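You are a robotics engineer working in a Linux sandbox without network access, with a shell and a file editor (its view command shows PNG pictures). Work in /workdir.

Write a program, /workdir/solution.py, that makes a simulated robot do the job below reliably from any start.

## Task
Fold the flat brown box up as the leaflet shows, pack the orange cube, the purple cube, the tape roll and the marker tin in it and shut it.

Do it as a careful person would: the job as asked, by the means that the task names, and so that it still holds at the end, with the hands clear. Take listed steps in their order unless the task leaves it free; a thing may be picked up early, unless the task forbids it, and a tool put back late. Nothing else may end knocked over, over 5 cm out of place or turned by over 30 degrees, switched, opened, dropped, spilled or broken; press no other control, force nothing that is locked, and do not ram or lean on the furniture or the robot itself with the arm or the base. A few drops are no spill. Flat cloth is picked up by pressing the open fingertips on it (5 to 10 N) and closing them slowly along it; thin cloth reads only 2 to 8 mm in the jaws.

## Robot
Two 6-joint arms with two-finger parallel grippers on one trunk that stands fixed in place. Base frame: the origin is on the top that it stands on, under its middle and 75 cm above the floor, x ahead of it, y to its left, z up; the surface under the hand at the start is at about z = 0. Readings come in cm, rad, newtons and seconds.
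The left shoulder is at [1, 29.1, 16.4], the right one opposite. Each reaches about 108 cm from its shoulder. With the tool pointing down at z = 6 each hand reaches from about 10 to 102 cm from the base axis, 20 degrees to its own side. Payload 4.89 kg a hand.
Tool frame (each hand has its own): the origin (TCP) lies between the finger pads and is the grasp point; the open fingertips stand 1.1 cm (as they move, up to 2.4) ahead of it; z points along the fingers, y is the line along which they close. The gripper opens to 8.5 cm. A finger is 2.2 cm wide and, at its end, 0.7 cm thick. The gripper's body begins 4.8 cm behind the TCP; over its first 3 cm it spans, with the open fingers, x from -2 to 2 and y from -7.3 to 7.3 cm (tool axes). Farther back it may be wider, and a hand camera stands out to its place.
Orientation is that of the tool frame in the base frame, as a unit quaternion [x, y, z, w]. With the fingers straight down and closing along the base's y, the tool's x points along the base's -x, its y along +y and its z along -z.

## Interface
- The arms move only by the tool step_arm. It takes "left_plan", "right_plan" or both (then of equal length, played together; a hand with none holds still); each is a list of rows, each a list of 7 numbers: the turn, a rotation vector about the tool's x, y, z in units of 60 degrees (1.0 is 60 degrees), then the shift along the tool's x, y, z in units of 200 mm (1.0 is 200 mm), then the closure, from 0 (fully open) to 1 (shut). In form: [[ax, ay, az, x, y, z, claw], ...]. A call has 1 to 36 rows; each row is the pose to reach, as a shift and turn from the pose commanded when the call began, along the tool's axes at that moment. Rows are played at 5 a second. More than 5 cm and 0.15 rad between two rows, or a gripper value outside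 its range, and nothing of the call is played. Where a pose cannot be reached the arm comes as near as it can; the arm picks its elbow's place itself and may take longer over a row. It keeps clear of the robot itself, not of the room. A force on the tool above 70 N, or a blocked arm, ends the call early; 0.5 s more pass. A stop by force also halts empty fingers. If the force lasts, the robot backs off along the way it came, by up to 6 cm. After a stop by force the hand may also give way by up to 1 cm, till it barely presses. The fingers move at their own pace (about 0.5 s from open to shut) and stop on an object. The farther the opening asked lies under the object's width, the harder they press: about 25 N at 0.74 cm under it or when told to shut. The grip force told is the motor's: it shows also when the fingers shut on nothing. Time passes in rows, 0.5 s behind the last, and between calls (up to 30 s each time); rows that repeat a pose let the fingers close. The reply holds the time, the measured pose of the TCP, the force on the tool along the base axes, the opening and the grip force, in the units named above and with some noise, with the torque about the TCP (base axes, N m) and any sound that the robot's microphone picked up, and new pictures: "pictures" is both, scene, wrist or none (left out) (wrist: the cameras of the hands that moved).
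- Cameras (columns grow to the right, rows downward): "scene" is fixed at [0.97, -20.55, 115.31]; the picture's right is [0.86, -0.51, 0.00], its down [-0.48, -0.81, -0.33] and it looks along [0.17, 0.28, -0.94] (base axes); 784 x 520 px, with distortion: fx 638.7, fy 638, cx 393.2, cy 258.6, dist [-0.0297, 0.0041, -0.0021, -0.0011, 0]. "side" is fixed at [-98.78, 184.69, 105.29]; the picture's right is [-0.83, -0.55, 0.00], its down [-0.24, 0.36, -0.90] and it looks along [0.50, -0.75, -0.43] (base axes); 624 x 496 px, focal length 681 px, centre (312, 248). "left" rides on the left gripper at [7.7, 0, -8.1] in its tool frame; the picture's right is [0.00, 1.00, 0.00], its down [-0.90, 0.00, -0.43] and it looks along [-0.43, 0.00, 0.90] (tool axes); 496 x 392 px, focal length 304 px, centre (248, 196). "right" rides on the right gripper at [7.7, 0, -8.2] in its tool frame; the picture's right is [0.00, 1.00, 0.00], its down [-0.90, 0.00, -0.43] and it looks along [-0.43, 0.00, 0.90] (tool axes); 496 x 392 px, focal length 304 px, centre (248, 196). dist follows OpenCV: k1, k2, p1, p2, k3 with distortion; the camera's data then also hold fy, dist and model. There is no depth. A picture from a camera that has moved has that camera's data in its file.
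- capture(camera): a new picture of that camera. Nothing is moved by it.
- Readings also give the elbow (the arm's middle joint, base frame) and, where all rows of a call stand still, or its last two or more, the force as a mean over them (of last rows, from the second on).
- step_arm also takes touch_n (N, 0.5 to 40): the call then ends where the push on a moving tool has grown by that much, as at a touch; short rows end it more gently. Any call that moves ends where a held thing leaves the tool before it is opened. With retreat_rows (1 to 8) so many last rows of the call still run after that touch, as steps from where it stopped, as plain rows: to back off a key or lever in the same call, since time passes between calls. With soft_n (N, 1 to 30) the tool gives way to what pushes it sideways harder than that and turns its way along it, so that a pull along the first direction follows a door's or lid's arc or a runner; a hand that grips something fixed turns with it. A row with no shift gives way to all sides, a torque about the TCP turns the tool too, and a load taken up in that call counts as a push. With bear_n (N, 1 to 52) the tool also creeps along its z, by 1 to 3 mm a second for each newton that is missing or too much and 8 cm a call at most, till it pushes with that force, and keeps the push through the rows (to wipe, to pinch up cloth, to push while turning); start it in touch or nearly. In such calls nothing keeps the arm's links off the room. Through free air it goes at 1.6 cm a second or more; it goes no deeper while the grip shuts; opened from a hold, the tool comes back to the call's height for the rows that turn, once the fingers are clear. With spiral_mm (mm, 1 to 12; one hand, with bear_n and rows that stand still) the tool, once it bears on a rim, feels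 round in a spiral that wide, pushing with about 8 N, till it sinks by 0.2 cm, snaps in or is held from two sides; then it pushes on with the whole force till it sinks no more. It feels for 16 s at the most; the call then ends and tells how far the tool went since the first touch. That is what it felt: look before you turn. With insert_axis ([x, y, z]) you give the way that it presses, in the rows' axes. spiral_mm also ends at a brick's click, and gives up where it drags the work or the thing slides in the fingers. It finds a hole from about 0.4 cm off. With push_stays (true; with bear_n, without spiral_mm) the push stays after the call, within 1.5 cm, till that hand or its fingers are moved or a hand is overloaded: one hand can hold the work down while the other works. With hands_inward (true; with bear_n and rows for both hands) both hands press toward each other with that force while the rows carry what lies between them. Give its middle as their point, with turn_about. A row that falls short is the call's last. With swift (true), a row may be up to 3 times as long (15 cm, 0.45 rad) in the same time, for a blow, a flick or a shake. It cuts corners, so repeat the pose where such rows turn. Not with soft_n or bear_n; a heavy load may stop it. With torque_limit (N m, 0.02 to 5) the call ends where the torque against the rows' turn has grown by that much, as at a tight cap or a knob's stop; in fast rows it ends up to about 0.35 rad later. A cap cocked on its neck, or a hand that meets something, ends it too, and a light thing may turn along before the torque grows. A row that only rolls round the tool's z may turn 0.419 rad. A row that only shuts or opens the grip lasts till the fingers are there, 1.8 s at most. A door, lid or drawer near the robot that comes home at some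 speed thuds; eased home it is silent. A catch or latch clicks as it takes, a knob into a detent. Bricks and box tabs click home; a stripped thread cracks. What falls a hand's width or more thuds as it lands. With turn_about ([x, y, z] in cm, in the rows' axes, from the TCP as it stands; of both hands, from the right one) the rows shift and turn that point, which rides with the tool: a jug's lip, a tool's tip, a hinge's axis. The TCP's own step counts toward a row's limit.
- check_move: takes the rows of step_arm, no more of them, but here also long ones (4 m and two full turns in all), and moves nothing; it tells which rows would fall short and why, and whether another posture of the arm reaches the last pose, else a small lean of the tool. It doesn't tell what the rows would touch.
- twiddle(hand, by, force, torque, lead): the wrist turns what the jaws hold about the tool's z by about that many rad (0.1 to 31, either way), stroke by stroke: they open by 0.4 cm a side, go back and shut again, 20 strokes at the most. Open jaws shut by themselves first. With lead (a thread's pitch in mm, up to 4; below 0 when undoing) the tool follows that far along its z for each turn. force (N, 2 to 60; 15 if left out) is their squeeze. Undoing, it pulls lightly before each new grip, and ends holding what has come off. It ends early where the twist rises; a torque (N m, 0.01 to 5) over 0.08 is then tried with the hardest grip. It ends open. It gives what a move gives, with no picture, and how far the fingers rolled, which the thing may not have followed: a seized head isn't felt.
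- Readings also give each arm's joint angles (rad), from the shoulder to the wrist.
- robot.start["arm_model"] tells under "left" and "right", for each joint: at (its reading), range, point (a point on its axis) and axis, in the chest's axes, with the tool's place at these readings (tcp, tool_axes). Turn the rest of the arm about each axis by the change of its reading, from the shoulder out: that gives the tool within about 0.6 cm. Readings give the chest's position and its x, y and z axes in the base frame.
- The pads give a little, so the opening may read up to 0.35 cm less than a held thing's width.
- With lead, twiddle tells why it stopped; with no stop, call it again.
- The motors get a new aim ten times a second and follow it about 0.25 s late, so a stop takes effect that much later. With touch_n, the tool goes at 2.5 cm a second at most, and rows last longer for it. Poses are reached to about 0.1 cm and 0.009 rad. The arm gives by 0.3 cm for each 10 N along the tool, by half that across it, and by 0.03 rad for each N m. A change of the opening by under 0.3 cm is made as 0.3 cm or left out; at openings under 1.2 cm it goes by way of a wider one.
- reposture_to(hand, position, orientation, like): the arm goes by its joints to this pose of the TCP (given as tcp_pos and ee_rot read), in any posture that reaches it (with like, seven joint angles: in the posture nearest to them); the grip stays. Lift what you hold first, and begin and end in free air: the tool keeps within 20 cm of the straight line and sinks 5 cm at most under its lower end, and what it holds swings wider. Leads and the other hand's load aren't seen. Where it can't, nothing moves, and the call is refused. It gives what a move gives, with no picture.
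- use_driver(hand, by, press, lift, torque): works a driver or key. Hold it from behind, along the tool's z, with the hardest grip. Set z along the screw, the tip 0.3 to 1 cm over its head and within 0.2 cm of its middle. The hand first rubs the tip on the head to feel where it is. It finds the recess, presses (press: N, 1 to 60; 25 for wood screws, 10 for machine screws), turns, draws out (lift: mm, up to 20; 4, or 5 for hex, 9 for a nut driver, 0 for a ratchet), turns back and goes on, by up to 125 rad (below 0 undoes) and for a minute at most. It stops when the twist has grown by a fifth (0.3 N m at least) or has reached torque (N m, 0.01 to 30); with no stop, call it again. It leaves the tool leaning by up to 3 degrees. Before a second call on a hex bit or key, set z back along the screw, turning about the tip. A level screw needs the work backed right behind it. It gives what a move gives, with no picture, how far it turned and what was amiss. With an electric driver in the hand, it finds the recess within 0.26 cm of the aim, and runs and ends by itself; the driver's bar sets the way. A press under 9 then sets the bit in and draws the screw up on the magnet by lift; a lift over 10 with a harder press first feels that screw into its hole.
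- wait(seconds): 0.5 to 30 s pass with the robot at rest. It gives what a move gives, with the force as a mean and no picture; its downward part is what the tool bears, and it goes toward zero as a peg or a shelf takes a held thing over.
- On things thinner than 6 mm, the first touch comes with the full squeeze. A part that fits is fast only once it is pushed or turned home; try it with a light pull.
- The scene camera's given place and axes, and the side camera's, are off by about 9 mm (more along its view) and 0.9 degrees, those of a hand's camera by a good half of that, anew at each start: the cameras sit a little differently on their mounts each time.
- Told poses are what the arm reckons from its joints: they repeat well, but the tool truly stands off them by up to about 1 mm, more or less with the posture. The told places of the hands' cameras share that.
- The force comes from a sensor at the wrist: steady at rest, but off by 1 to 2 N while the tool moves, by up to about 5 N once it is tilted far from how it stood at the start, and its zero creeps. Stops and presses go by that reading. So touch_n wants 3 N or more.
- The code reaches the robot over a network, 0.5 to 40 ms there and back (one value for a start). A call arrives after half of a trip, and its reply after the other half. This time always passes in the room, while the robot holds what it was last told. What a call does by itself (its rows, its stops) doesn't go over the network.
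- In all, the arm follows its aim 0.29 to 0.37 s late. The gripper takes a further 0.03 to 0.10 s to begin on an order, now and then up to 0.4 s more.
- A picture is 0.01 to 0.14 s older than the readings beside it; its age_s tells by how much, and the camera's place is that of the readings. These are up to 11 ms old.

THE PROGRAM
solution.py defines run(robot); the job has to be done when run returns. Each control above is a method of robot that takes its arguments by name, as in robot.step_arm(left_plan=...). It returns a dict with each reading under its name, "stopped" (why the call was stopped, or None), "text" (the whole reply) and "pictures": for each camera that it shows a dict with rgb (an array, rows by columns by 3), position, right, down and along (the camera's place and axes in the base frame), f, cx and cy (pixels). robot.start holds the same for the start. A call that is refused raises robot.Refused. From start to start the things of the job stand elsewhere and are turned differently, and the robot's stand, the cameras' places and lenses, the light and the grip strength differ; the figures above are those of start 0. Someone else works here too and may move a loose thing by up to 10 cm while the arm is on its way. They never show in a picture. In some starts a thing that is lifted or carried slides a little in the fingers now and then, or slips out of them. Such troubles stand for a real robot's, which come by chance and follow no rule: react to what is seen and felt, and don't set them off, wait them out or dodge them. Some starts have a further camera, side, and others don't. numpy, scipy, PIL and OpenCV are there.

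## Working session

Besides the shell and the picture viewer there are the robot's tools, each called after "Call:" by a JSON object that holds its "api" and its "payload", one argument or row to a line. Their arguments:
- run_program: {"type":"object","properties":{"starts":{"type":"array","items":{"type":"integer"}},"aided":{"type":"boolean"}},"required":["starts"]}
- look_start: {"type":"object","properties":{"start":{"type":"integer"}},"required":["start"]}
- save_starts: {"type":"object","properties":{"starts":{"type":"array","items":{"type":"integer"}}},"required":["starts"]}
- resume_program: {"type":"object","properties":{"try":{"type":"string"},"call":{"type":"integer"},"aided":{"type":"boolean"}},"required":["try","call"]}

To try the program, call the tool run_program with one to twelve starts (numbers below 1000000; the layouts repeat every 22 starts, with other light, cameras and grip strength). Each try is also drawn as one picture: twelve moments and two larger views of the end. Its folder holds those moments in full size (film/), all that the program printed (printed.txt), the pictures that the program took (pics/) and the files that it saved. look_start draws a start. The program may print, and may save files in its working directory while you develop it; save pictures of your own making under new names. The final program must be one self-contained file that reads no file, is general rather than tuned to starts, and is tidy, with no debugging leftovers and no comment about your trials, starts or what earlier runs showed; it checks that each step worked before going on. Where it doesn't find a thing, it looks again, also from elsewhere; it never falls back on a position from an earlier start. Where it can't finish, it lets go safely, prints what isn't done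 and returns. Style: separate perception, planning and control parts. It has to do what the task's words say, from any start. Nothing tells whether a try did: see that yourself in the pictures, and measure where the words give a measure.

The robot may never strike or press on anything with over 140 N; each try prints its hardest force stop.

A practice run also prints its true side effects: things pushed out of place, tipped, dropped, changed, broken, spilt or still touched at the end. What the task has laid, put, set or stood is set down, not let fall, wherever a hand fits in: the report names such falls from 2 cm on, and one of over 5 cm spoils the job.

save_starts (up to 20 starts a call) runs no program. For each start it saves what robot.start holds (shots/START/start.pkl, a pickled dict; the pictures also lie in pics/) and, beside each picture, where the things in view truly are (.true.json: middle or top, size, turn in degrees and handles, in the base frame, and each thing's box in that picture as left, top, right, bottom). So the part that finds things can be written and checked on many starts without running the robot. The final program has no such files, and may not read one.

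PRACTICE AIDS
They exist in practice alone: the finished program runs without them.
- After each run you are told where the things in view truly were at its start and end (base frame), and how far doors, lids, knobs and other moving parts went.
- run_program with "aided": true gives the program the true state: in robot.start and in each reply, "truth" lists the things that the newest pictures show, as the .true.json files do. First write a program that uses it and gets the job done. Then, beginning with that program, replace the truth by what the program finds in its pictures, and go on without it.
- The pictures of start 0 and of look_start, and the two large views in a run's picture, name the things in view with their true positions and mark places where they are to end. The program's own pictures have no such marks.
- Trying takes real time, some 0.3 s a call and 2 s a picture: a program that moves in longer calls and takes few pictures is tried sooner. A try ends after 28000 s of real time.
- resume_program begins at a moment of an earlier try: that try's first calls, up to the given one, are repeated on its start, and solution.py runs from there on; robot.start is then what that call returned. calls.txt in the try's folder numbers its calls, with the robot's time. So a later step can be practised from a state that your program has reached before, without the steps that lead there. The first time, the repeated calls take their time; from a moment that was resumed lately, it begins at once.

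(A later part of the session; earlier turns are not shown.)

```bash
cd /workdir; cat src/40_strokes.py src/50_control.py src/60_folder.py
```

```text
# ======================================================================================
# Planning: strokes, in the box's frame
# ======================================================================================
@dataclass
class Way:
    """One way to do a stroke: the hand's orientation, its key poses, and where the other hand may pin."""
    turn: np.ndarray
    offset: float
    poses: np.ndarray
    pins: tuple
    cost: float


@dataclass
class Stroke:
    """One hand's work on the box. `shapes` are the crease angles that the box goes through."""
    kind: str
    panel: str
    ways: list
    claw: float
    touching: tuple
    shapes: list


def orientations(facings, leans, towards):
    """Orientations with their costs."""
    tilts = [(0, 0)] + list(product(leans, towards))
    return [(upright(facing, lean, toward), lean / 20) for lean, toward in tilts for facing in facings]


PIN_TURNS = orientations(range(0, 360, 45), (12, 24), range(0, 360, 45))
SIGN = {"right": 1.0, "left": -1.0}
Flap = namedtuple("Flap", "crease outward length offsets pin_back")
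FLAPS = {"inner": Flap(-15.2 * Y, -Y, 5.15, (0,), (18.5, 22.0)),
         "front": Flap(-9.9 * Y, -Y, 5.85, (0,), (13.2, 16.7)),
         "flap": Flap(33.7 * Y, Y, 4.0, (0, -4, 4), (13.0, 16.0))}
for side, s in SIGN.items():
    FLAPS[side + " side"] = Flap(9.4 * s * X, s * X, 5.0, (0, -5, 5), (16.0,))
    FLAPS[side + " wing"] = Flap(8.85 * s * X + 25.0 * Y, s * X, 4.05, (0, -3.5, 3.5), (15.5,))
FINGER = 0.63  # from the tool's axis to the outer face of the shut fingers


def flap_point(flap, offset, out, z):
    """The place `out` beyond a flap's crease and `offset` along it."""
    return flap.crease + np.cross(Z, flap.outward) * offset + flap.outward * out + Z * z


def pressing_point(flap, offset, deg):
    """Where the shut fingertips hold a flap folded by this angle."""
    reach, (cos, sin, _) = flap.length - 1.0, heading(deg)
    return flap_point(flap, offset, reach * cos + CARD / 2 * sin + FINGER, reach * sin + CARD / 2 * (1 - cos))


def flap_stroke(name, angles, peak):
    """Lifts a flat flap by its edge and folds it over."""
    flap = FLAPS[name]
    along = np.degrees(np.arctan2(*flap.outward[1::-1])) + np.array([90, -90])
    ways = []
    for offset, (R, cost) in product(flap.offsets, orientations(along, (10,), along)):
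        tips = [flap_point(flap, offset, flap.length + 1.4, z) for z in (8, 0)]
        tips += [pressing_point(flap, offset, deg) for deg in (90, peak)]
        pins = tuple(tuple(flap_point(flap, offset, -back, CARD)) for back in flap.pin_back)
        ways.append(Way(R, offset, np.array([at_tip(p, R) for p in tips]), pins, 2 * cost + abs(offset) / 20))
    return Stroke("flap", name, ways, 1.0, (name,), [{**angles, name: deg} for deg in (0, 60, 100, peak)])


def ear_signs(name):
    return SIGN[name.split()[0]], 1.0 if "back" in name else -1.0


def ear_path(name, angles, R, peak, count):
    """The fingertips' way round an ear's crease, from outside the side wall until the ear is at `peak`."""
    (sx, sy), radius = ear_signs(name), 4.6
    crease_x = 9.4 + 3.0 * heading(angles[PANELS[name].parent])[0]
    normal = heading(peak) * [sx, sy, 0]
    half = 1.1 * abs(normal @ R[:, 0]) + FINGER * abs(normal @ R[:, 1]) + CARD / 2
    sweep = np.radians(np.linspace(-35, peak - np.degrees(np.arcsin(half / radius)), count))
    return np.column_stack([sx * (crease_x - radius * np.sin(sweep)), sy * (9.55 + radius * np.cos(sweep)),
                            np.full(count, 2.0)])


def ear_stroke(name, angles, peak):
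    sx, sy = ear_signs(name)
    pins = tuple((x, y, CARD) for x, y in [(-5 * sx, 0), (0, -5 * sy), (5 * sx, -5 * sy), (-5 * sx, -5 * sy)])
    ways = []
    for R, cost in orientations(range(0, 360, 45), (8,), (90 * sy, 90 - 90 * sx)):
        tips = ear_path(name, angles, R, peak, 4)
        ways.append(Way(R, 0, np.array([at_tip(p, R) for p in [tips[0] + 7 * Z, *tips]]), pins, 3 * cost))
    return Stroke("ear", name, ways, 1.0, (name, PANELS[name].parent), [{**angles, name: deg} for deg in (0, 45, 90)])


def front_stroke(angles):
    """Lifts the inner wall, pulls the front wall up by it and rolls it over the ears."""
    lift = flap_stroke("inner", angles, 110)
    for way in lift.ways:
        way.poses = np.concatenate([way.poses, [at_tip((0, y, z), way.turn) for y, z in ((-10, 13), (-6, 6), (-9, 1.5))]])
    shapes = lift.shapes + [{**angles, "front": deg} for deg in (45, 90)]
    return Stroke("front", "front", lift.ways, 0.4, ("front", "rim", "inner"), shapes)


def lid_point(back, lid, reach):
    """Where the shut fingertips touch the lid's outside, `reach` from its crease."""
    return apply(panel_frame("lid", {"back": back, "lid": lid}), [0, 15.0 + reach, 0]) + FINGER * Y


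def back_stroke(angles):
    """Lifts the lid by its end and stands the back wall up."""
    ways = []
    for R, cost in orientations((0, 180), (10,), (0, 180)):
        tips = [(0, 35.1, 8), (0, 35.1, 0), lid_point(45, 0, 18.5), lid_point(90, 10, 15)]
        ways.append(Way(R, 0, np.array([at_tip(p, R) for p in tips]), ((0, -3, CARD), (0, -6, CARD)), 2 * cost))
    return Stroke("back", "back", ways, 1.0, ("lid", "flap"), [{**angles, "back": deg} for deg in (0, 30, 60, 90)])


def shut_stroke(angles):
    ways = []
    for R, cost in orientations(range(0, 360, 45), (15,), (0, 90, 180)):
        tips = [lid_point(55, 0, 19) + 5 * Y, lid_point(90, 10, 15), lid_point(90, 50, 14), lid_point(90, 90, 14)]
        ways.append(Way(R, 0, np.array([at_tip(p, R) for p in tips]), ((0, -9.6, 5.3),), cost))
    shapes = [angles] + [{**angles, "back": 90, "lid": deg} for deg in (0, 45, 90)]
    return Stroke("shut", "lid", ways, 1.0, tuple(PANELS), shapes)


# ======================================================================================
# Planning: which hand does what, and where the box has to lie for it
# ======================================================================================
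Plan = namedtuple("Plan", "room hand way pin")
AMPLE = 3.0  # more room than this is no gain


def arm_room(scene, hand, poses, claw):
    """The room around an arm, the box aside, through each row of poses; also its joint angles and balls."""
    q = joints_for(hand, poses)
    balls = balls_of(hand, q, claw)
    room = np.minimum(own_clearance(hand, q, balls), (scene.furniture_distance(balls[..., 3:, :]) - RADII[3:]).min(-1))
    jumps = np.abs(np.diff(q, axis=-2)).max((-1, -2), initial=0.0) > 2.5
    return np.where(jumps, -99.0, np.nan_to_num(room, nan=-99.0).min(-1)), q, balls


def box_clearance(scene, shapes, balls, touching):
    """The room between an arm and the box in these shapes; the fingers may meet the panels named."""
    fingers = np.isin(PARTS, ("pad", "link"))
    room = []
    for angles in shapes:
        shaped = replace(scene, angles=angles)
        room += [(shaped.box_distance(balls[..., ~GRIPPER, :]) - RADII[~GRIPPER]).min(-1),
                 (shaped.box_distance(balls[..., PARTS == "hand", :], touching) - RADII[PARTS == "hand"]).min(-1) + 1]
        if not touching:
            room.append((shaped.box_distance(balls[..., fingers, :]) - RADII[fingers]).min(-1) + 1.5)
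    return np.nan_to_num(np.min(room, axis=0), nan=-99.0)


def way_rooms(scene, stroke, hand):
    room, _, balls = arm_room(scene, hand, scene.box @ np.array([way.poses for way in stroke.ways]), stroke.claw)
    heavy = np.min([replace(scene, angles=angles).box_distance(balls[..., HEAVY, :]) for angles in stroke.shapes], axis=0)
    return np.minimum(room, np.nan_to_num((heavy - RADII[HEAVY]).min((-1, -2)), nan=-99.0)), balls


def pin_options(scene, stroke, hand, pins):
    """The poses in which a hand can pin the box down: poses, their room, their costs and the arm's balls."""
    poses = np.array([[at_tip(np.add(p, dz * Z), R) for dz in (0, 7)] for p in pins for R, _ in PIN_TURNS])
    room, _, balls = arm_room(scene, hand, scene.box @ poses, 1.0)
    costs = np.array([cost for _, cost in PIN_TURNS] * len(pins))
    good = np.flatnonzero(room > 0)
    shapes = stroke.shapes[:2] if stroke.kind == "shut" else stroke.shapes
    room = np.minimum(room[good], box_clearance(scene, shapes, balls[good, 0], ("front", "rim", "inner") * (stroke.kind == "shut")))
    return poses[good, 0], room, costs[good], balls[good, 0]


def plan_stroke(scene, stroke):
    """The best choice of hand, way and pin for a stroke, with the box where it lies."""
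    best, best_score = Plan(-99.0, None, None, None), -99.0
    for hand in HANDS:
        rooms, balls = way_rooms(scene, stroke, hand)
        scores = np.minimum(rooms, AMPLE) - [way.cost for way in stroke.ways]
        pinning = {}
        for i in np.argsort(-scores)[:12]:
            way = stroke.ways[i]
            if rooms[i] <= 0 or scores[i] <= best_score:
                continue
            if way.pins not in pinning:
                pinning[way.pins] = pin_options(scene, stroke, other(hand), way.pins)
            poses, pin_rooms, costs, pin_balls = pinning[way.pins]
            if len(poses):
                apart = np.min([ball_gaps(pin_balls, GUARD, key, GUARD) for key in balls[i]], axis=0)
                room = np.minimum(np.minimum(apart, pin_rooms), rooms[i])
                score = np.minimum(room, AMPLE) - way.cost - 0.5 * costs + 0.01 * (np.minimum(apart, 8) - 8)
                if score.max() > best_score:
                    j = np.argmax(score)
                    best, best_score = Plan(room[j], hand, way, poses[j]), score[j]
    return best


def place_grid(scene):
    yaw = yaw_of(scene.box)
    return np.array([planar(x, y, yaw + spin) for x in np.arange(8.0, 38, 1.5) for y in np.arange(-24.0, 32, 2.5)
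                     for spin in range(-50, 51, 10) if abs(wrap(yaw + spin)) < 50])
# ======================================================================================
# Control
# ======================================================================================
class Arms:
    """Moves the hands by poses in the base frame and keeps track of what they were told."""
    MAX_ROWS = 36

    def __init__(self, robot):
        self.robot, self.reply = robot, robot.start
        self.aim = {hand: self.pose(hand) for hand in HANDS}
        self.claw = {hand: round(claw_for(self.width(hand)), 1) for hand in HANDS}
        self.pressing = {hand: 0.0 for hand in HANDS}
        self.carrying = {hand: False for hand in HANDS}

    def pose(self, hand):
        return pose(self.reply[hand + "_tcp_pos"], Rotation.from_quat(self.reply[hand + "_ee_rot"]).as_matrix())

    def joints(self, hand):
        return np.delete(self.reply[hand + "_joint angles"], 2)

    def force(self, hand):
        return np.array(self.reply[hand + "_contact_force"])

    def width(self, hand):
        return self.reply[hand + "_grip_width"]

    def tip(self, hand):
        return apply(self.pose(hand), [0, 0, tip_ahead(self.claw[hand])])

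    def balls(self, hand):
        return balls_of(hand, self.joints(hand), self.claw[hand])

    def heard(self, word):
        return word in self.reply["text"]

    def play(self, hand, rows, **options):
        """Plays rows of (pose, claw). Returns whether a touch that was asked for ended them."""
        hitches = 0
        while rows:
            turned = [gap(self.aim[hand], T)[1] > 2.8 for T, _ in rows[:self.MAX_ROWS]] + [True]
            part, back = rows[:turned.index(True)], np.linalg.inv(self.aim[hand])
            plan = [[*Rotation.from_matrix((back @ T)[:3, :3]).as_rotvec() / (np.pi / 3), *(back @ T)[:3, 3] / 20, claw]
                    for T, claw in part]
            self.reply = self.robot.step_arm(**{hand + "_plan": np.array(plan).tolist()}, **options)
            stopped = self.reply["stopped"] or "out of reach" * ("out of reach" in self.reply["text"])
            row = re.search(r"row (\d+)", stopped)
            done = min(int(row[1]), len(part)) if row else len(part)
            self.aim[hand], self.claw[hand] = part[done - 1]
            self.pressing[hand], rows = options.get("bear_n", 0.0), rows[done:]
            if not stopped:
                continue
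            self.aim[hand], hitches = self.pose(hand), hitches + 1
            if "as much as was asked" in stopped or ("touch_n" in options and "passed its limit" in stopped):
                return True
            if "left the tool" not in stopped or self.carrying[hand] or hitches > 8:
                raise Failed(f"the {hand} hand's move ended early ({stopped})")
            rows = self.bridge(self.aim[hand], self.claw[hand], *part[done - 1], 2.0) + rows
        return False

    @staticmethod
    def bridge(start, start_claw, goal, claw, step):
        """The rows of a straight line, at most `step` cm each."""
        distance, angle = gap(start, goal)
        count = int(max(distance / step, angle / min(0.13, 0.06 * step + 0.02))) + 1
        return [(blend(start, goal, k / count), float(start_claw + (claw - start_claw) * k / count))
                for k in range(1, count + 1)]

    def follow(self, hand, poses, claw=None, step=4.0, settle=0, **options):
        """Goes through poses in straight lines and stands for `settle` rows."""
        rows = [(self.aim[hand], self.claw[hand])]
        for target in zip(poses, np.broadcast_to(self.claw[hand] if claw is None else claw, len(poses))):
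            rows += self.bridge(*rows[-1], *target, step)
        return self.play(hand, rows[1:] + rows[-1:] * settle, **options)

    def shift(self, hand, by, **options):
        return self.follow(hand, [shifted(self.aim[hand], by)], **options)

    def feel(self, hand, by, force=4.0, step=0.12):
        """Moves slowly until the hand touches something; returns whether it did."""
        return self.shift(hand, by, step=step, touch_n=force)

    def grip(self, hand, claw):
        self.play(hand, [(self.aim[hand], claw)] * 3)

    def wait(self, seconds):
        self.reply = self.robot.wait(seconds=seconds)

    def press(self, hand, force):
        """Bears on what is under the fingertips and keeps doing so while the other hand works."""
        self.play(hand, [(self.aim[hand], self.claw[hand])] * 10, bear_n=force, push_stays=True)
        self.aim[hand] = self.pose(hand)

    def withdraw(self, hand, by):
        """Moves off from a contact, then takes the measured pose as the aim."""
        sunk = 0.035 * self.pressing[hand] * self.aim[hand][:3, 2]
        self.aim[hand] = shifted(self.aim[hand], sunk)
        self.shift(hand, np.asarray(by) - sunk, step=2.0)
        self.aim[hand] = self.pose(hand)

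    def travel(self, scene, hand, goal, claw):
        """Takes a hand through free space to a pose, or to joint angles. Returns False if no way is free."""
        start, neighbour = self.joints(hand), self.balls(other(hand))
        end = goal if goal.ndim == 1 else joints_for(hand, goal)
        claws = {self.claw[hand], claw}
        room_at = lambda q: np.min([clearance(scene, hand, q, c, neighbour) for c in claws], axis=0)
        way = find_route(room_at, start, end) if room_at(end) > 0 else None
        if way is None:
            return False
        dense = tcp_for(hand, np.concatenate([joint_line(a, b, 0.008) for a, b in zip(way, way[1:])]))
        self.aim[hand] = last = self.pose(hand)
        rows = []
        for k, T in enumerate(dense):
            distance, angle = gap(last, T)
            if distance > 3.0 or angle > 0.11 or k == len(dense) - 1:
                rows.append((T, claw))
                last = T
        self.play(hand, rows + rows[-1:])
        self.aim[hand] = self.pose(hand)
        return True


# ======================================================================================
# Control: the work on the box
# ======================================================================================
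PARKING = np.array([[pan, lift, elbow, lift + elbow, np.pi / 2, 0.0] for pan in np.arange(-1.8, 1.1, 0.2)
                    for lift, elbow in ((-0.3, 1.75), (-0.5, 1.7), (0.1, 1.3))])


class Bench:
    """The two hands at the box. Points and orientations are given in the box's frame."""

    def __init__(self, arms, scene, eyes):
        self.arms, self.scene, self.eyes = arms, scene, eyes

    def tip(self, hand):
        return apply(np.linalg.inv(self.scene.box), self.arms.tip(hand))

    def direction(self, v):
        return self.scene.box[:3, :3] @ v

    def trace(self, hand, points, R, claw=1.0, finger=0, step=0.8, settle=0, **options):
        """Takes the fingertips through points."""
        claws = np.broadcast_to(claw, len(points))
        poses = [self.scene.box @ at_tip(p, R, c, finger) for p, c in zip(points, claws)]
        return self.arms.follow(hand, poses, claws, step, settle, **options)

    def step_aside(self, hand, busy):
        """Parks a hand clear of `busy`, the balls of the other arm's coming poses."""
        self.release(hand)
        claw, busy = self.arms.claw[hand], np.reshape(busy, (-1, len(RADII), 3))
        room = np.min([clearance(self.scene, hand, PARKING, claw, balls) for balls in [*busy, self.arms.balls(other(hand))]], 0)
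        effort = np.abs(PARKING - self.arms.joints(hand))[:, :3].sum(1)
        for i in np.argsort(effort - 2 * np.minimum(room, 4))[:6]:
            if room[i] > 0 and self.arms.travel(self.scene, hand, PARKING[i], claw):
                return
        raise Failed(f"the {hand} arm has no free way to step aside")

    def bring(self, hand, goal, claw, later=()):
        """Takes a hand to a pose in the base frame. The other arm makes room for it, and for `later` poses."""
        self.release(hand)
        busy = balls_of(hand, joints_for(hand, np.array([goal, *later])), claw)
        crowded = ball_gaps(busy, GUARD, self.arms.balls(other(hand)), GUARD).min() < 1.0
        if not crowded and self.arms.travel(self.scene, hand, goal, claw):
            return
        self.step_aside(other(hand), busy)
        if not self.arms.travel(self.scene, hand, goal, claw):
            self.step_aside(other(hand), balls_of(hand, joint_line(self.arms.joints(hand), joints_for(hand, goal), 0.3), claw))
            if not self.arms.travel(self.scene, hand, goal, claw):
                raise Failed(f"the {hand} hand has no free way to its work")

    def release(self, hand):
        if self.arms.pressing[hand]:
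            self.arms.withdraw(hand, 7 * Z)

    def pin(self, hand, target, force=40.0):
        """Presses the box down with the shut fingers."""
        target = self.scene.box @ target
        self.bring(hand, shifted(target, 7 * Z), 1.0, [target])
        self.arms.follow(hand, [shifted(target, 0.7 * Z)], step=2.0)
        if not self.arms.feel(hand, -1.5 * Z):
            raise Failed("there is nothing to press on")
        self.arms.press(hand, force)

    def take_up(self, stroke):
        """Pins the box with one hand and brings the other to the start of the stroke."""
        plan = plan_stroke(self.scene, stroke)
        if plan.room <= 0:
            raise Failed(f"there is no room to work on the {stroke.panel}")
        print('plan', stroke.panel, plan.hand, round(plan.room, 1), 'off', plan.way.offset, 'cost', round(plan.way.cost, 2), 'pin', plan.pin[:3, 3].round(1))
        self.release(plan.hand)
        self.pin(other(plan.hand), plan.pin)
        if not self.arms.travel(self.scene, plan.hand, self.scene.box @ plan.way.poses[0], 1.0):
            raise Failed(f"the {plan.hand} hand has no free way to the {stroke.panel}")
        self.eyes.check(self.scene, 'before')
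        return plan.hand, plan.way

    def find_edge(self, hand, R, edge, outward):
        """Feels for the table beside a flat edge, then bears on the edge. Returns the fingertips' aim."""
        arms, inward = self.arms, self.direction(-outward)
        self.trace(hand, [edge + 1.5 * outward + 0.5 * Z], R, step=2.0, settle=1)
        if not arms.feel(hand, -1.0 * Z) or self.tip(hand)[2] > 0.22:
            raise Failed("the card's edge is not where it was seen")
        beyond = lambda: (self.tip(hand) - edge) @ outward
        arms.feel(hand, 1.6 * inward, 6.0)
        while beyond() > -0.3 and self.tip(hand)[2] < 0.24:
            arms.shift(hand, 0.12 * inward, settle=2)
            print('  ', self.tip(hand).round(2), arms.force(hand))
            if -arms.force(hand) @ inward - 0.6 * max(arms.force(hand)[2], 0) > 7.0:
                return apply(np.linalg.inv(self.scene.box) @ arms.aim[hand], [0, 0, tip_ahead(1.0)])
        raise Failed("the card's edge is not where it was seen")

    def lift_flap(self, hand, way, name):
        """Bears on a flap's edge, so that friction takes it along, and swings it up past upright."""
        flap = FLAPS[name]
        edge = self.find_edge(hand, way.turn, flap_point(flap, way.offset, flap.length, 0), flap.outward)
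        print('edge', edge.round(2), self.tip(hand).round(2))
        radius = flap.length - 0.45
        arc = [edge + radius * (flap.outward * (cos - 1) + Z * sin) for cos, sin, _ in map(heading, range(0, 101, 5))]
        self.trace(hand, arc, way.turn)
        self.eyes.check(self.scene, 'lifted', hand)

    def fold_flap(self, hand, way, name, peak, hold):
        """Folds a raised flap on to `peak` and holds it there, since card sets while it is held."""
        flap = FLAPS[name]
        point = lambda deg: pressing_point(flap, way.offset, deg)
        self.trace(hand, [point(deg) for deg in np.linspace(100, peak, 7)], way.turn)
        self.arms.wait(hold)
        self.eyes.check(self.scene, 'peak', hand)
        clear = flap_point(flap, way.offset, 4.0 if name == "inner" else 3.0, flap.length - 1.0)
        self.trace(hand, [point(deg) for deg in (peak - 20, 100)] + [clear, clear + 5 * Z], way.turn, step=1.5)

    def fold_ear(self, hand, way, name, peak, hold):
        path = ear_path(name, self.scene.angles, way.turn, peak, 16)
        self.trace(hand, path[:1], way.turn, step=2.0)
        self.trace(hand, path[1:], way.turn)
        self.arms.wait(hold)
        self.eyes.check(self.scene, 'peak', hand)
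        self.trace(hand, [*path[-2:7:-1], path[8] + 7 * Z], way.turn, step=1.5)

    def pull_up_front(self, hand, R):
        """Takes the raised inner wall between the fingers and pulls the front wall up by it."""
        self.trace(hand, [(0, -16.2, 9), (0, -16.2, 2.3)], R, 0.25, step=2.0)
        self.trace(hand, [(0, -15.55, 2.3)], R, 1.0, step=0.15, settle=2)
        arc = [(0, -9.9 - 5.65 * cos, 2.3 + 5.65 * sin) for cos, sin, _ in map(heading, np.linspace(0, 91, 14))]
        self.trace(hand, arc, R)
        self.arms.wait(2.0)
        self.eyes.check(self.scene, 'front up', hand)
        self.trace(hand, [(0, -11.0, 7.8), (0, -12.5, 8), (0, -12.5, 13)], R, [1.0, 0.1, 0.1], step=1.0)

    def slide(self, hand, grip, places):
        """Takes a standing wall between the fingers and slides the box through places."""
        start = self.scene.box @ grip
        self.bring(hand, shifted(start, 6 * Z), 0.45, [place @ grip for place in places])
        self.arms.follow(hand, [start], step=2.0)
        self.arms.grip(hand, 1.0)
        self.arms.follow(hand, [place @ grip for place in places], step=1.5, settle=1)
        self.scene.box = places[-1]
        self.arms.grip(hand, 0.55)
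        self.arms.withdraw(hand, 6 * Z)
```

```bash
cd /workdir; cat dev/y_lib.py; for f in x4 x8 x14 x16 x18; do echo "#### $f"; cat dev/$f.py; echo; done
```

```text
np.set_printoptions(precision=2,suppress=True,linewidth=200)
NAMES={'front wall':'front','wall top':'rim','inner wall':'inner','back wall':'back','lid flap':'flap','right lid wing':'right wing','left lid wing':'left wing'}
def short(n): return n.replace('right ','R').replace('left ','L').replace('front ear','FE').replace('back ear','BE')
def absorb(sc,r,seen=None):
    for t in r.get('truth',[]):
        n=t['name']
        if n=='flat brown box':
            sc.box=planar(*t['centre'][:2],t['yaw'])
            if seen is not None: seen['BOX']=(*t['centre'],t['yaw'],t['tilt'])
        elif n.startswith('flat brown') and 'now' in t:
            n=NAMES.get(n[15:],n[15:]); sc.angles[n]=t['now']
            if seen is not None: seen[short(n)]=t['now']
        elif n=='flat box leaflet': sc.leaflet=planar(*t['centre'][:2],t['yaw']+90)@pose([-LEAFLET_DEPTH/2,0,0])
        elif n=='goods tray': sc.tray=planar(*t['centre'][:2],t['yaw'])
class Truth:
    def __init__(s,robot,arms): s.r=robot; s.a=arms; s.last={}; s.cams='left right'
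    def check(s,sc,tag='',h=None,cams=None):
        seen={}; t=s.a.reply['text']
        for c in (cams or s.cams).split(): absorb(sc,s.r.capture(camera=c),seen)
        ch={k:v for k,v in seen.items() if (v!=s.last.get(k) if k=='BOX' else abs(v-s.last.get(k,0))>1.2)}; s.last.update(ch)
        print(tag,*((apply(np.linalg.inv(sc.box),s.a.tip(h)).round(1),'F',(sc.box[:3,:3].T@s.a.force(h)).round(1),'w',s.a.width(h)) if h else ()),*(f'{k}={v}' for k,v in sorted(ch.items())),*[l for l in t.split('\n') if 'sound' in l or 'click' in l or 'heard' in l])
def lab(robot,angles={},leaflet=None,box=None,tray=None,pressing=None):
    a=Arms(robot); sc=Scene(); sc.angles.update(angles)
    if leaflet: sc.leaflet=planar(*leaflet[:2],leaflet[2]+90)@pose([-LEAFLET_DEPTH/2,0,0])
    if box: sc.box=planar(*box)
    if tray: sc.tray=planar(*tray)
    if pressing: a.pressing[pressing]=40
    sc.clutter=((planar(48.2,10.1,0),np.array([3.4,3.4,6.8])),(planar(28.3,43.3,-4),np.array([11,8,2.])))
    absorb(sc,robot.start); E=Truth(robot,a); E.last={short(k):v for k,v in angles.items()}
    return Bench(a,sc,E),a,sc,E
def do_flap(B,n,peak,hold):
    h,w=B.take_up(flap_stroke(n,B.scene.angles,peak)); B.lift_flap(h,w,n); B.fold_flap(h,w,n,peak,hold); B.eyes.check(B.scene,'free')
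def do_ear(B,n,peak=145,hold=2.5):
    h,w=B.take_up(ear_stroke(n,B.scene.angles,peak)); B.fold_ear(h,w,n,peak,hold); B.eyes.check(B.scene,'free')
#### x4
def run(robot):
    B,a,sc,E=lab(robot,{},(49.2,-23,-90),(22.2,-5.6,17))
    do_flap(B,'right side',152,6); do_flap(B,'left side',152,6)
    do_ear(B,'right front ear')
    B.slide('left',at_tip((9.4,3,2.5),upright(90)),[planar(25,-1,10),planar(27,2,0)]); E.check(sc,'slid')
    for n in ('left front ear','right back ear','left back ear'): do_ear(B,n)
    h,w=B.take_up(front_stroke(sc.angles)); B.lift_flap(h,w,'inner'); B.fold_flap(h,w,'inner',115,.5); E.check(sc,'free')
    B.pull_up_front(h,w.turn); E.check(sc,'free')

#### x8
def said(a): return [l for l in a.reply['text'].split('\n') if not l.startswith(('left','right','chest','time'))]
def run(robot):
    ang={'right side':80,'left side':79.5,'right front ear':82.6,'left front ear':85,'right back ear':83,'left back ear':85,'front':47,'inner':23}
    B,a,sc,E=lab(robot,ang,(50.8,-22.8,-93),(27.9,0,11),pressing='left'); h='right'; g='left'; best=[]
    for sx in (1,-1):
      for R,c1 in orientations((0,180),(10,),(0,180)):
        PA=np.array([at_tip(q,R) for q in [(5*sx,-17,7.5),(5*sx,-6.8,6),(5*sx,-8.4,2.2)]])
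        ra,_,ba=arm_room(sc,h,(sc.box@PA)[None],1.0)
        if ra[0]<0: continue
        for Rg,c2 in PIN_TURNS:
            P=np.array([at_tip(q,Rg) for q in [(-6*sx,-9.7,5.5),(-6*sx,-9.7,10)]])
            rb,_,bb=arm_room(sc,g,(sc.box@P)[None],1.0); ap=ball_gaps(bb[0][:,None],GUARD,ba[0][None,1:],GUARD).min()
            if rb[0]>0: best.append((min(ra[0],rb[0],ap,3)-2*c1-2*c2,sx,R,Rg,ra,rb,ap))
    best=max(best,key=lambda b:b[0]); print(best); _,sx,R,Rg=best[:4]; x=5*sx
    B.release('left'); poses,room,costs,balls=pin_options(sc,Stroke('x','x',[],1,(),[ang]),'left',[(-3*sx,5,.3),(-5*sx,3,.3)])
    ap=ball_gaps(balls,GUARD,balls_of(h,joints_for(h,sc.box@at_tip((x,-6.8,6),R)),1),GUARD); j=np.argmax(np.minimum(np.minimum(ap,room),3)-costs)
    B.pin('left',poses[j])
    print(a.travel(sc,h,sc.box@at_tip((x,-18.5,12),R),1.0))
    B.trace(h,[(x,-17,7.5)],R,1.0,step=2); E.check(sc,'behind',h)
    B.trace(h,[(x,-12,8),(x,-10.7,8.4)],R); E.check(sc,'p2',h)
    arc=lambda t:(x,-10.2+3.4*np.sin(np.radians(t))-0.5*np.cos(np.radians(t)),5.6+3.0*np.cos(np.radians(t))+.3*np.sin(np.radians(t)))
    B.trace(h,[arc(t) for t in range(15,96,10)],R); E.check(sc,'arc',h)
    B.release(g); E.check(sc,'unpinned',h)
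    print(a.travel(sc,g,sc.box@at_tip((-6*sx,-10.2,10),Rg),1.0))
    B.trace(g,[(-6*sx,-10.2,6.4)],Rg,step=2); print(a.feel(g,-1.5*Z)); E.check(sc,'touch',g)
    a.press(g,35); E.check(sc,'top',g)
    for y,z in [(-5.8,5.2),(-5.8,4.2),(-6.3,3.2),(-7.2,2.4),(-7.8,2.2),(-8.2,2.2),(-8.5,2.2),(-8.7,2.2)]:
        B.trace(h,[(x,y,z)],R,step=.4,settle=2); E.check(sc,'roll',h); print(B.tip(g).round(2),a.force(g),said(a))
        if np.linalg.norm(a.force(h))>25: break

#### x14
def wing_path(s,R,peak,count,y0,z):
    normal=np.array([s*np.sin(np.radians(peak)),np.cos(np.radians(peak)),0]); r=3.3
    half=1.1*abs(normal@R[:,0])+FINGER*abs(normal@R[:,1])+CARD/2
    w=np.radians(np.linspace(-50,peak-np.degrees(np.arcsin(half/r)),count))
    return np.column_stack([s*(8.85+r*np.cos(w)),y0-r*np.sin(w),np.full(count,z)])
def run(robot):
    ang={'right side':89,'left side':89,'right front ear':90,'left front ear':90,'right back ear':83,'left back ear':85,'front':90,'inner':91,'rim':89,'flap':62,'left wing':86}
    B,a,sc,E=lab(robot,ang,(50.8,-22.8,-93),(22.1,-14.85,-5.4)); h='left'; g='right'; x=0; R=upright(180); a.pressing[g]=12
    a.press(g,25); E.cams='left side'; print('pin',B.tip(g))
    lead=-int(np.sign(R[1,1])); c=claw_for(2.8); print(a.travel(sc,h,sc.box@at_tip((x,36.8,9),R,c,lead),c))
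    B.trace(h,[(x,36.8,2.0)],R,c,lead,step=2)
    on=lambda t:apply(panel_frame('lid',{'lid':t}),[x,33.85-np.interp(t,[0,28,90],[-.5,.35,.6]),2.0])+[0,.3,0]
    B.trace(h,[on(0)],R,c,lead,step=.4); E.check(sc,'on',h); t0=0
    for t1 in (15,30,45,66,90):
        B.trace(h,[on(t) for t in range(t0+3,t1+1,3)],R,c,lead,step=1.5); E.check(sc,f'arc{t1}',h); t0=t1; print(a.force(g))
        if sc.angles.get('back',0)+sc.angles.get('lid',0)<t1-20: return
    p=on(90); y0=15.15
    B.trace(h,[p+[0,-.2,-1]],R,c,lead,step=.3); E.check(sc,'down',h)
    for w,z in ((2.4,16.8),(1.6,16),(1.1,16),(0,16)):
        B.trace(h,[(x,y0+(w>1.5)*.3-max(w,.6)/2,z)],R,claw_for(w),step=.25,settle=2); E.check(sc,f'pinch{w}',h)
    if a.width(h)<.3: return
    up=lambda t:(x,9.75+5.1*np.cos(np.radians(t)),16+5.1*np.sin(np.radians(t)))
    B.trace(h,[up(t) for t in range(10,86,5)],R,step=.6); E.check(sc,'back up',h); y0=10.35
    B.release(g); E.check(sc,'unpinned',h); sc.angles.update({'back':85,'lid':5,'flap':175}); best=[]
    for Rg,cost in orientations(range(0,360,45),(15,25),(270,315,0)):
        P=wing_path(1,Rg,152,7,y0,19.3); P=np.array([at_tip(q,Rg) for q in [P[0]+[0,0,6],*P]])
        room,_,balls=arm_room(sc,g,(sc.box@P)[None],1.0); ap=ball_gaps(balls[0],GUARD,a.balls(h),GUARD).min()
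        m=PARTS!='pad'; lid=(sc.box_distance(balls[0][:,m],('right wing',))-RADII[m]).min()
        if room[0]>0: best.append((min(room[0],ap,lid+1.5,3)-.5*cost,room[0],ap,lid,Rg))
    best=max(best,key=lambda b:b[0]); print(best); Rg=best[-1]; P=wing_path(1,Rg,152,22,y0,19.3); E.cams='left right'
    print(a.travel(sc,g,sc.box@at_tip(P[0]+[0,0,6],Rg),1.0)); B.trace(g,P[:1],Rg); E.check(sc,'behind',g)
    for i,j in ((0,6),(6,8),(8,11),(11,15)): B.trace(g,P[i:j],Rg); E.check(sc,'mid',g); print(a.width(h),a.reply['left_wrist_torque'])
    B.trace(g,P[15:],Rg); a.wait(5); E.check(sc,'peak',g)
    B.trace(g,[*P[-2:10:-1],P[11]+[3,-3,2]],Rg,step=1.5); E.check(sc,'free',g,'left right scene side')

#### x16
def wing_path(s,R,peak,count,y0,z):
    normal=np.array([s*np.sin(np.radians(peak)),np.cos(np.radians(peak)),0]); r=3.3
    half=1.1*abs(normal@R[:,0])+FINGER*abs(normal@R[:,1])+CARD/2
    w=np.radians(np.linspace(-50,peak-np.degrees(np.arcsin(half/r)),count))
    return np.column_stack([s*(8.85+r*np.cos(w)),y0-r*np.sin(w),np.full(count,z)])
def do_wing(B,a,sc,E,s,h,g,peak=155):
    t=B.tip(h); y0=t[1]+.15; z=t[2]-2.0; best=[]; E.cams='left right'; box=sc.box.copy(); n='right wing' if s>0 else 'left wing'
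    def chk(tag):
        E.check(sc,tag,g); sc.box=box; print('    w',a.width(h),a.reply[h+'_wrist_torque'],a.force(h))
    for Rg,cost in orientations(range(0,360,45),(15,25),(270,270+45*s,270+90*s)):
        P=wing_path(s,Rg,peak,7,y0,z); P=np.array([at_tip(q,Rg) for q in [P[0]+[0,0,6],*P]])
        room,_,balls=arm_room(sc,g,(sc.box@P)[None],1.0); ap=ball_gaps(balls[0],GUARD,a.balls(h),GUARD).min()
        m=PARTS!='pad'; lid=(sc.box_distance(balls[0][:,m],(n,))-RADII[m]).min()
        if room[0]>0: best.append((min(room[0],ap,lid+1.5,3)-.5*cost,room[0],ap,lid,Rg))
    best=max(best,key=lambda b:b[0]); print(best[:4],best[4][:,2]); Rg=best[-1]; P=wing_path(s,Rg,peak,22,y0,z)
    if not a.travel(sc,g,sc.box@at_tip(P[0]+[0,0,6],Rg),1.0): raise Failed('no way')
    B.trace(g,P[:1],Rg); chk('behind')
    for i,j in ((0,6),(6,8),(8,11),(11,15)): B.trace(g,P[i:j],Rg); chk('mid')
    B.trace(g,P[15:],Rg); a.wait(5); chk('peak')
    B.trace(g,[*P[-2:10:-1],P[11]+[3*s,-3,2]],Rg,step=1.5); chk('free')
def run(robot):
    ang={'right side':89,'left side':89,'right front ear':90,'left front ear':90,'right back ear':83,'left back ear':85,'front':90,'inner':91,'rim':89,'flap':172,'left wing':86,'lid':89}
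    B,a,sc,E=lab(robot,ang,(50.8,-22.8,-93),(22.15,-14.87,-5.4)); h='left'; g='right'; x=0; R=upright(180); a.pressing[g]=25; a.claw[h]=1.0
    E.cams='left right side'
    up=lambda t:(x,9.75+5.1*np.cos(np.radians(t)),16+5.1*np.sin(np.radians(t)))
    print(a.reply['text'])
    for t0 in (10,20,30,45,60):
        B.trace(h,[up(t) for t in range(t0,{10:20,20:30,30:45,45:60,60:81}[t0],5)],R,step=.6); E.check(sc,f'up{t0}',h,'left side'); print(a.reply['left_gripper_force'],a.reply['stopped'])
    a.wait(3); E.check(sc,'back up',h)
    if a.width(h)<.3: return
    for t in range(60,10,-6):
        B.trace(h,[up(t)],R,step=.6,settle=2); E.check(sc,f'down{t}',h,'left')
        if a.force(h)[2]>.6: break
    B.release(g); E.check(sc,'unpinned',h)
    do_wing(B,a,sc,E,1,h,g); do_wing(B,a,sc,E,-1,h,g)
    a.grip(h,claw_for(3)); E.check(sc,'open',h); a.shift(h,[0,0,5],step=.6); a.wait(2); E.check(sc,'free',h)

#### x18
def wing_path(s,R,peak,count,y0,z):
    normal=np.array([s*np.sin(np.radians(peak)),np.cos(np.radians(peak)),0]); r=3.3
    half=1.1*abs(normal@R[:,0])+FINGER*abs(normal@R[:,1])+CARD/2
    w=np.radians(np.linspace(-50,peak-np.degrees(np.arcsin(half/r)),count))
    return np.column_stack([s*(8.85+r*np.cos(w)),y0-r*np.sin(w),np.full(count,z)])
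def do_wing(B,a,sc,E,s,h,g,peak=155):
    t=B.tip(h); y0=t[1]+.15; z=14.4; best=[]; E.cams='left right'; box=sc.box.copy(); n='right wing' if s>0 else 'left wing'
    def chk(tag):
        E.check(sc,tag,g); sc.box=box; print('    w',a.width(h),a.reply[h+'_wrist_torque'],a.force(h))
    for Rg,cost in orientations(range(0,360,45),(15,25),(270,270+45*s,270+90*s)):
        P=wing_path(s,Rg,peak,7,y0,z); P=np.array([at_tip(q,Rg) for q in [P[0]+[0,0,6],*P]])
        room,_,balls=arm_room(sc,g,(sc.box@P)[None],1.0); ap=ball_gaps(balls[0],GUARD,a.balls(h),GUARD).min()
        m=PARTS!='pad'; lid=(sc.box_distance(balls[0][:,m],(n,))-RADII[m]).min()
        if room[0]>0: best.append((min(room[0],ap,lid+1.5,3)-.5*cost,room[0],ap,lid,Rg))
    best=max(best,key=lambda b:b[0]); print(best[:4],best[4][:,2]); Rg=best[-1]; P=wing_path(s,Rg,peak,22,y0,z)
    if not a.travel(sc,g,sc.box@at_tip(P[0]+[0,0,6],Rg),1.0): raise Failed('no way')
    B.trace(g,P[:1],Rg); chk('behind')
    for i,j in ((0,6),(6,8),(8,15)): B.trace(g,P[i:j],Rg); chk('mid')
    B.trace(g,P[15:],Rg); a.wait(5); chk('peak')
    B.trace(g,[*P[-2:10:-1],P[11]+[3*s,-3,2]],Rg,step=1.5); chk('free')
def run(robot):
    ang={'right side':89,'left side':89,'right front ear':90,'left front ear':90,'right back ear':83,'left back ear':85,'front':90,'inner':91,'rim':89,'flap':172,'left wing':86,'lid':89}
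    B,a,sc,E=lab(robot,ang,(50.8,-22.8,-93),(22.15,-14.87,-5.4)); h='left'; g='right'; x=0; R=upright(180); a.pressing[g]=25; a.claw[h]=1.0
    E.cams='left right side'; pin=np.linalg.inv(sc.box)@a.pose(g)
    def firm(tag): print(tag,a.width(h),a.reply['left_gripper_force']); return a.reply['left_gripper_force']>15
    for w in (1.0,1.3,2.2):
        a.grip(h,claw_for(w)); firm(f'open{w}'); a.grip(h,1.0)
        if firm('shut'): break
    else:
        for k in range(8):
            a.shift(h,.25*Z,step=.25,settle=2)
            if firm(f'up{k}'): break
    reach=B.tip(h)[2]-.15
    def up(b): return apply(panel_frame('lid',{'back':b,'lid':90-b+np.interp(b,[0,50,82],[0,2,4])}),[x,15+reach,.3])
    def ups(bs): a.follow(h,[sc.box@at_tip(up(b),upright(180,np.interp(b,[0,30,82],[0,0,20]),90)) for b in bs],step=.7)
    ups(range(4,59,6)); E.check(sc,'back 58',h); ups(range(64,83,6)); a.wait(3); E.check(sc,'back up',h); firm('')
    ups(range(76,3,-6)); a.press(h,14); E.check(sc,'foot',h)
    B.release(g); sc.angles.update(back=0,lid=90); E.check(sc,'unpinned',h)
    do_wing(B,a,sc,E,1,h,g,158)
    B.pin(g,pin,25); reach=B.tip(h)[2]-.15+.4; a.pressing[h]=0; E.cams='left right side'; E.check(sc,'pinned',h)
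    ups(range(4,83,6)); a.wait(5); E.check(sc,'back up',h)
    ups(range(76,45,-6)); E.check(sc,'relaxed',h)
    a.grip(h,claw_for(3)); a.shift(h,[0,0,5],step=.8); B.release(g); E.check(sc,'free',h)
```

```bash
cd /workdir; ls runs/063_start11 runs/063_start11/pics | tail -30; ls start0/pics view; cat dev/m.py; cat runs/061_start11/printed.txt | head -30; cat runs/063_start11/printed.txt | tail -30
```

```text
506_right.json
506_right.png
508_left.json
508_left.png
509_right.json
509_right.png
516_left.json
516_left.png
517_right.json
517_right.png
518_side.json
518_side.png
521_left.json
521_left.png
522_right.json
522_right.png
523_side.json
523_side.png
525_left.json
525_left.png
526_right.json
526_right.png
527_side.json
527_side.png
531_left.json
531_left.png
532_right.json
532_right.png
533_side.json
533_side.png
start0/pics:
000_left.json
000_left.png
000_right.json
000_right.png
000_scene.json
000_scene.png
000_side.json
000_side.png

view:
a.png
b.png
c.png
d.png
scene0.png
scene10.png
import sys,cv2,numpy as np
# usage: m.py out cols scale files...
out,cols,sc=sys.argv[1],int(sys.argv[2]),float(sys.argv[3]); fs=sys.argv[4:]
ims=[cv2.imread(f) for f in fs]
h,w=int(ims[0].shape[0]*sc),int(ims[0].shape[1]*sc)
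M=np.zeros(((len(ims)+cols-1)//cols*h,cols*w,3),np.uint8)
for i,(f,im) in enumerate(zip(fs,ims)):
    im=cv2.resize(im,(w,h),interpolation=cv2.INTER_CUBIC if sc>1 else cv2.INTER_AREA)
    im=np.clip(im.astype(float)*min(2.0,235/np.percentile(im,99)),0,255).astype(np.uint8)
    cv2.putText(im,f.split('/')[-1][:-4],(4,14),0,0.5,(0,255,255),1)
    M[i//cols*h:(i//cols+1)*h,i%cols*w:(i%cols+1)*w]=im
cv2.imwrite('/workdir/view/'+out+'.png',M)
True
(np.float64(1.9874833710891175), np.float64(3.99034984438593), np.float64(2.906449181986294), np.float64(2.1674833710891175)) [-0.15  0.15 -0.98]
90 [-3.  15.2 19.4] F [-0.1  0.6  0.7] w 0.0 BOX=(21.5, -16.0, 0.2, -6.0, 0) lid=64.2 rim=87.7
0.35 [-3.  10.5 18.4] F [0.7 0.3 0.9] w 0.0 lid=77.6
TOUCH
0.45 [-3.   9.  17.8] F [-0.5  0.1  0.9] w 0.0 LBE=89.6
open1.0 1.05 1.9
shut 0.71 15.5
back 58 [-0.  11.9 20.4] F [-1.9  3.  -4. ] w 0.81 BOX=(22.2, -14.9, 0.2, -5.0, 0) lid=28.4
back up [-0.2  9.6 21.1] F [-2.3  4.2 -1.7] w 1.15 BOX=(22.2, -14.9, 0.2, -6.0, 0) back=90.5 flap=164.0 lid=-1.1
 1.15 26.4
foot [-0.1 14.7 16.1] F [-5.5  0.1  9.3] w 0.68 BOX=(22.3, -14.9, 0.2, -6.0, 0) flap=172.0 lid=90.1
unpinned [-0.1 14.8 16.1] F [-2.9  0.5  8.4] w 0.68 BOX=(22.4, -14.9, 0.2, -6.0, 0)
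(np.float64(1.5516416159037374), np.float64(5.183007953498317), np.float64(2.742655191199589), np.float64(0.6766416159037374)) [-0.3   0.3  -0.91]
behind [10.9 17.4 14.4] F [1.2 1.3 0.9] w 0.0 back=-0.0
    w 0.68 [0.02, 0.02, -0.03] [-2.3  0.4  8.4]
mid [11.8 15.8 14.5] F [0.2 7.5 1.9] w 0.0 BOX=(21.6, -14.4, 0.2, -10.0, 0) Rwing=13.3 lid=92.1
    w 0.81 [-0.15, 0.0, -0.42] [ 0.3 -6.5  8.3]
mid [11.8 15.2 14.4] F [ 0.3  7.9 -0.4] w 0.0 BOX=(20.7, -13.8, 0.2, -14.0, 0) Rwing=14.7 lid=93.8
    w 0.96 [-0.16, 0.0, -0.58] [-1.7 -6.8  9.3]
mid [10.6 14.1 14.5] F [14.5  8.1 -3.6] w 0.0 BOX=(18.9, -13.8, 0.2, -20.0, 0) Rwing=55.4 lid=92.1
    w 1.15 [-0.26, 0.02, -0.78] [-12.   -2.   11.3]
peak [ 7.  12.8 14.4] F [11.1 -5.6 -1. ] w 0.0 BOX=(22.0, -15.1, 0.5, -6.0, 2) Rwing=148.7 back=2.2 lid=88.7 rim=87.8
    w 0.68 [-0.15, -0.03, 0.03] [-8.6  6.2  9.6]
free [14.1  9.6 16.4] F [ 1.   1.1 -0.2] w 0.0 BOX=(22.2, -15.1, 0.5, -6.0, 2) Rwing=87.0
    w 0.68 [-0.11, 0.06, -0.01] [-2.9  0.8 10.4]
pinned [ 0. 15. 16.] F [-2.1  0.3 10.1] w 0.68 BOX=(22.2, -15.2, 0.2, -6.0, 0)
back up [ 0.1  9.5 20.9] F [0.1 4.6 2.9] w 1.36 BOX=(22.2, -15.1, 0.1, -6.0, 0) flap=158.9 lid=23.4
relaxed [ 0.1 12.8 19.5] F [ 2.2 -0.1  0.9] w 0.65 flap=172.0 lid=50.8
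free [ 0.  12.9 24.4] F [-0.6  0.   0.2] w 3.01 BOX=(22.2, -15.1, 0.2, -6.0, 0) flap=104.2 lid=44.6
```

View /workdir/start0/pics/000_scene.png

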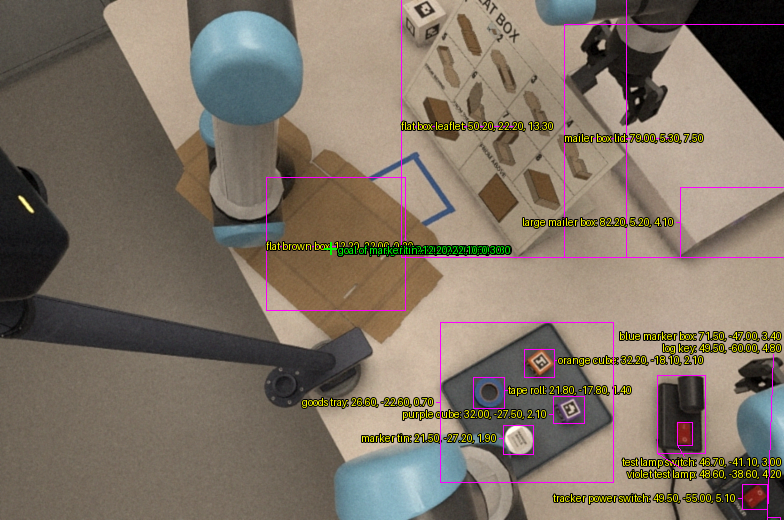

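```bash
cd /workdir; python3 dev/m.py a 2 1.2 runs/063_start11/pics/533_side.png runs/063_start11/pics/532_right.png runs/063_start11/pics/531_left.png $(ls runs/061_start11/pics/*side.png | tail -1); ls runs/061_start11/pics | tail -8
```

```text
569_side.json
569_side.png
571_left.json
571_left.png
572_right.json
572_right.png
573_side.json
573_side.png
```

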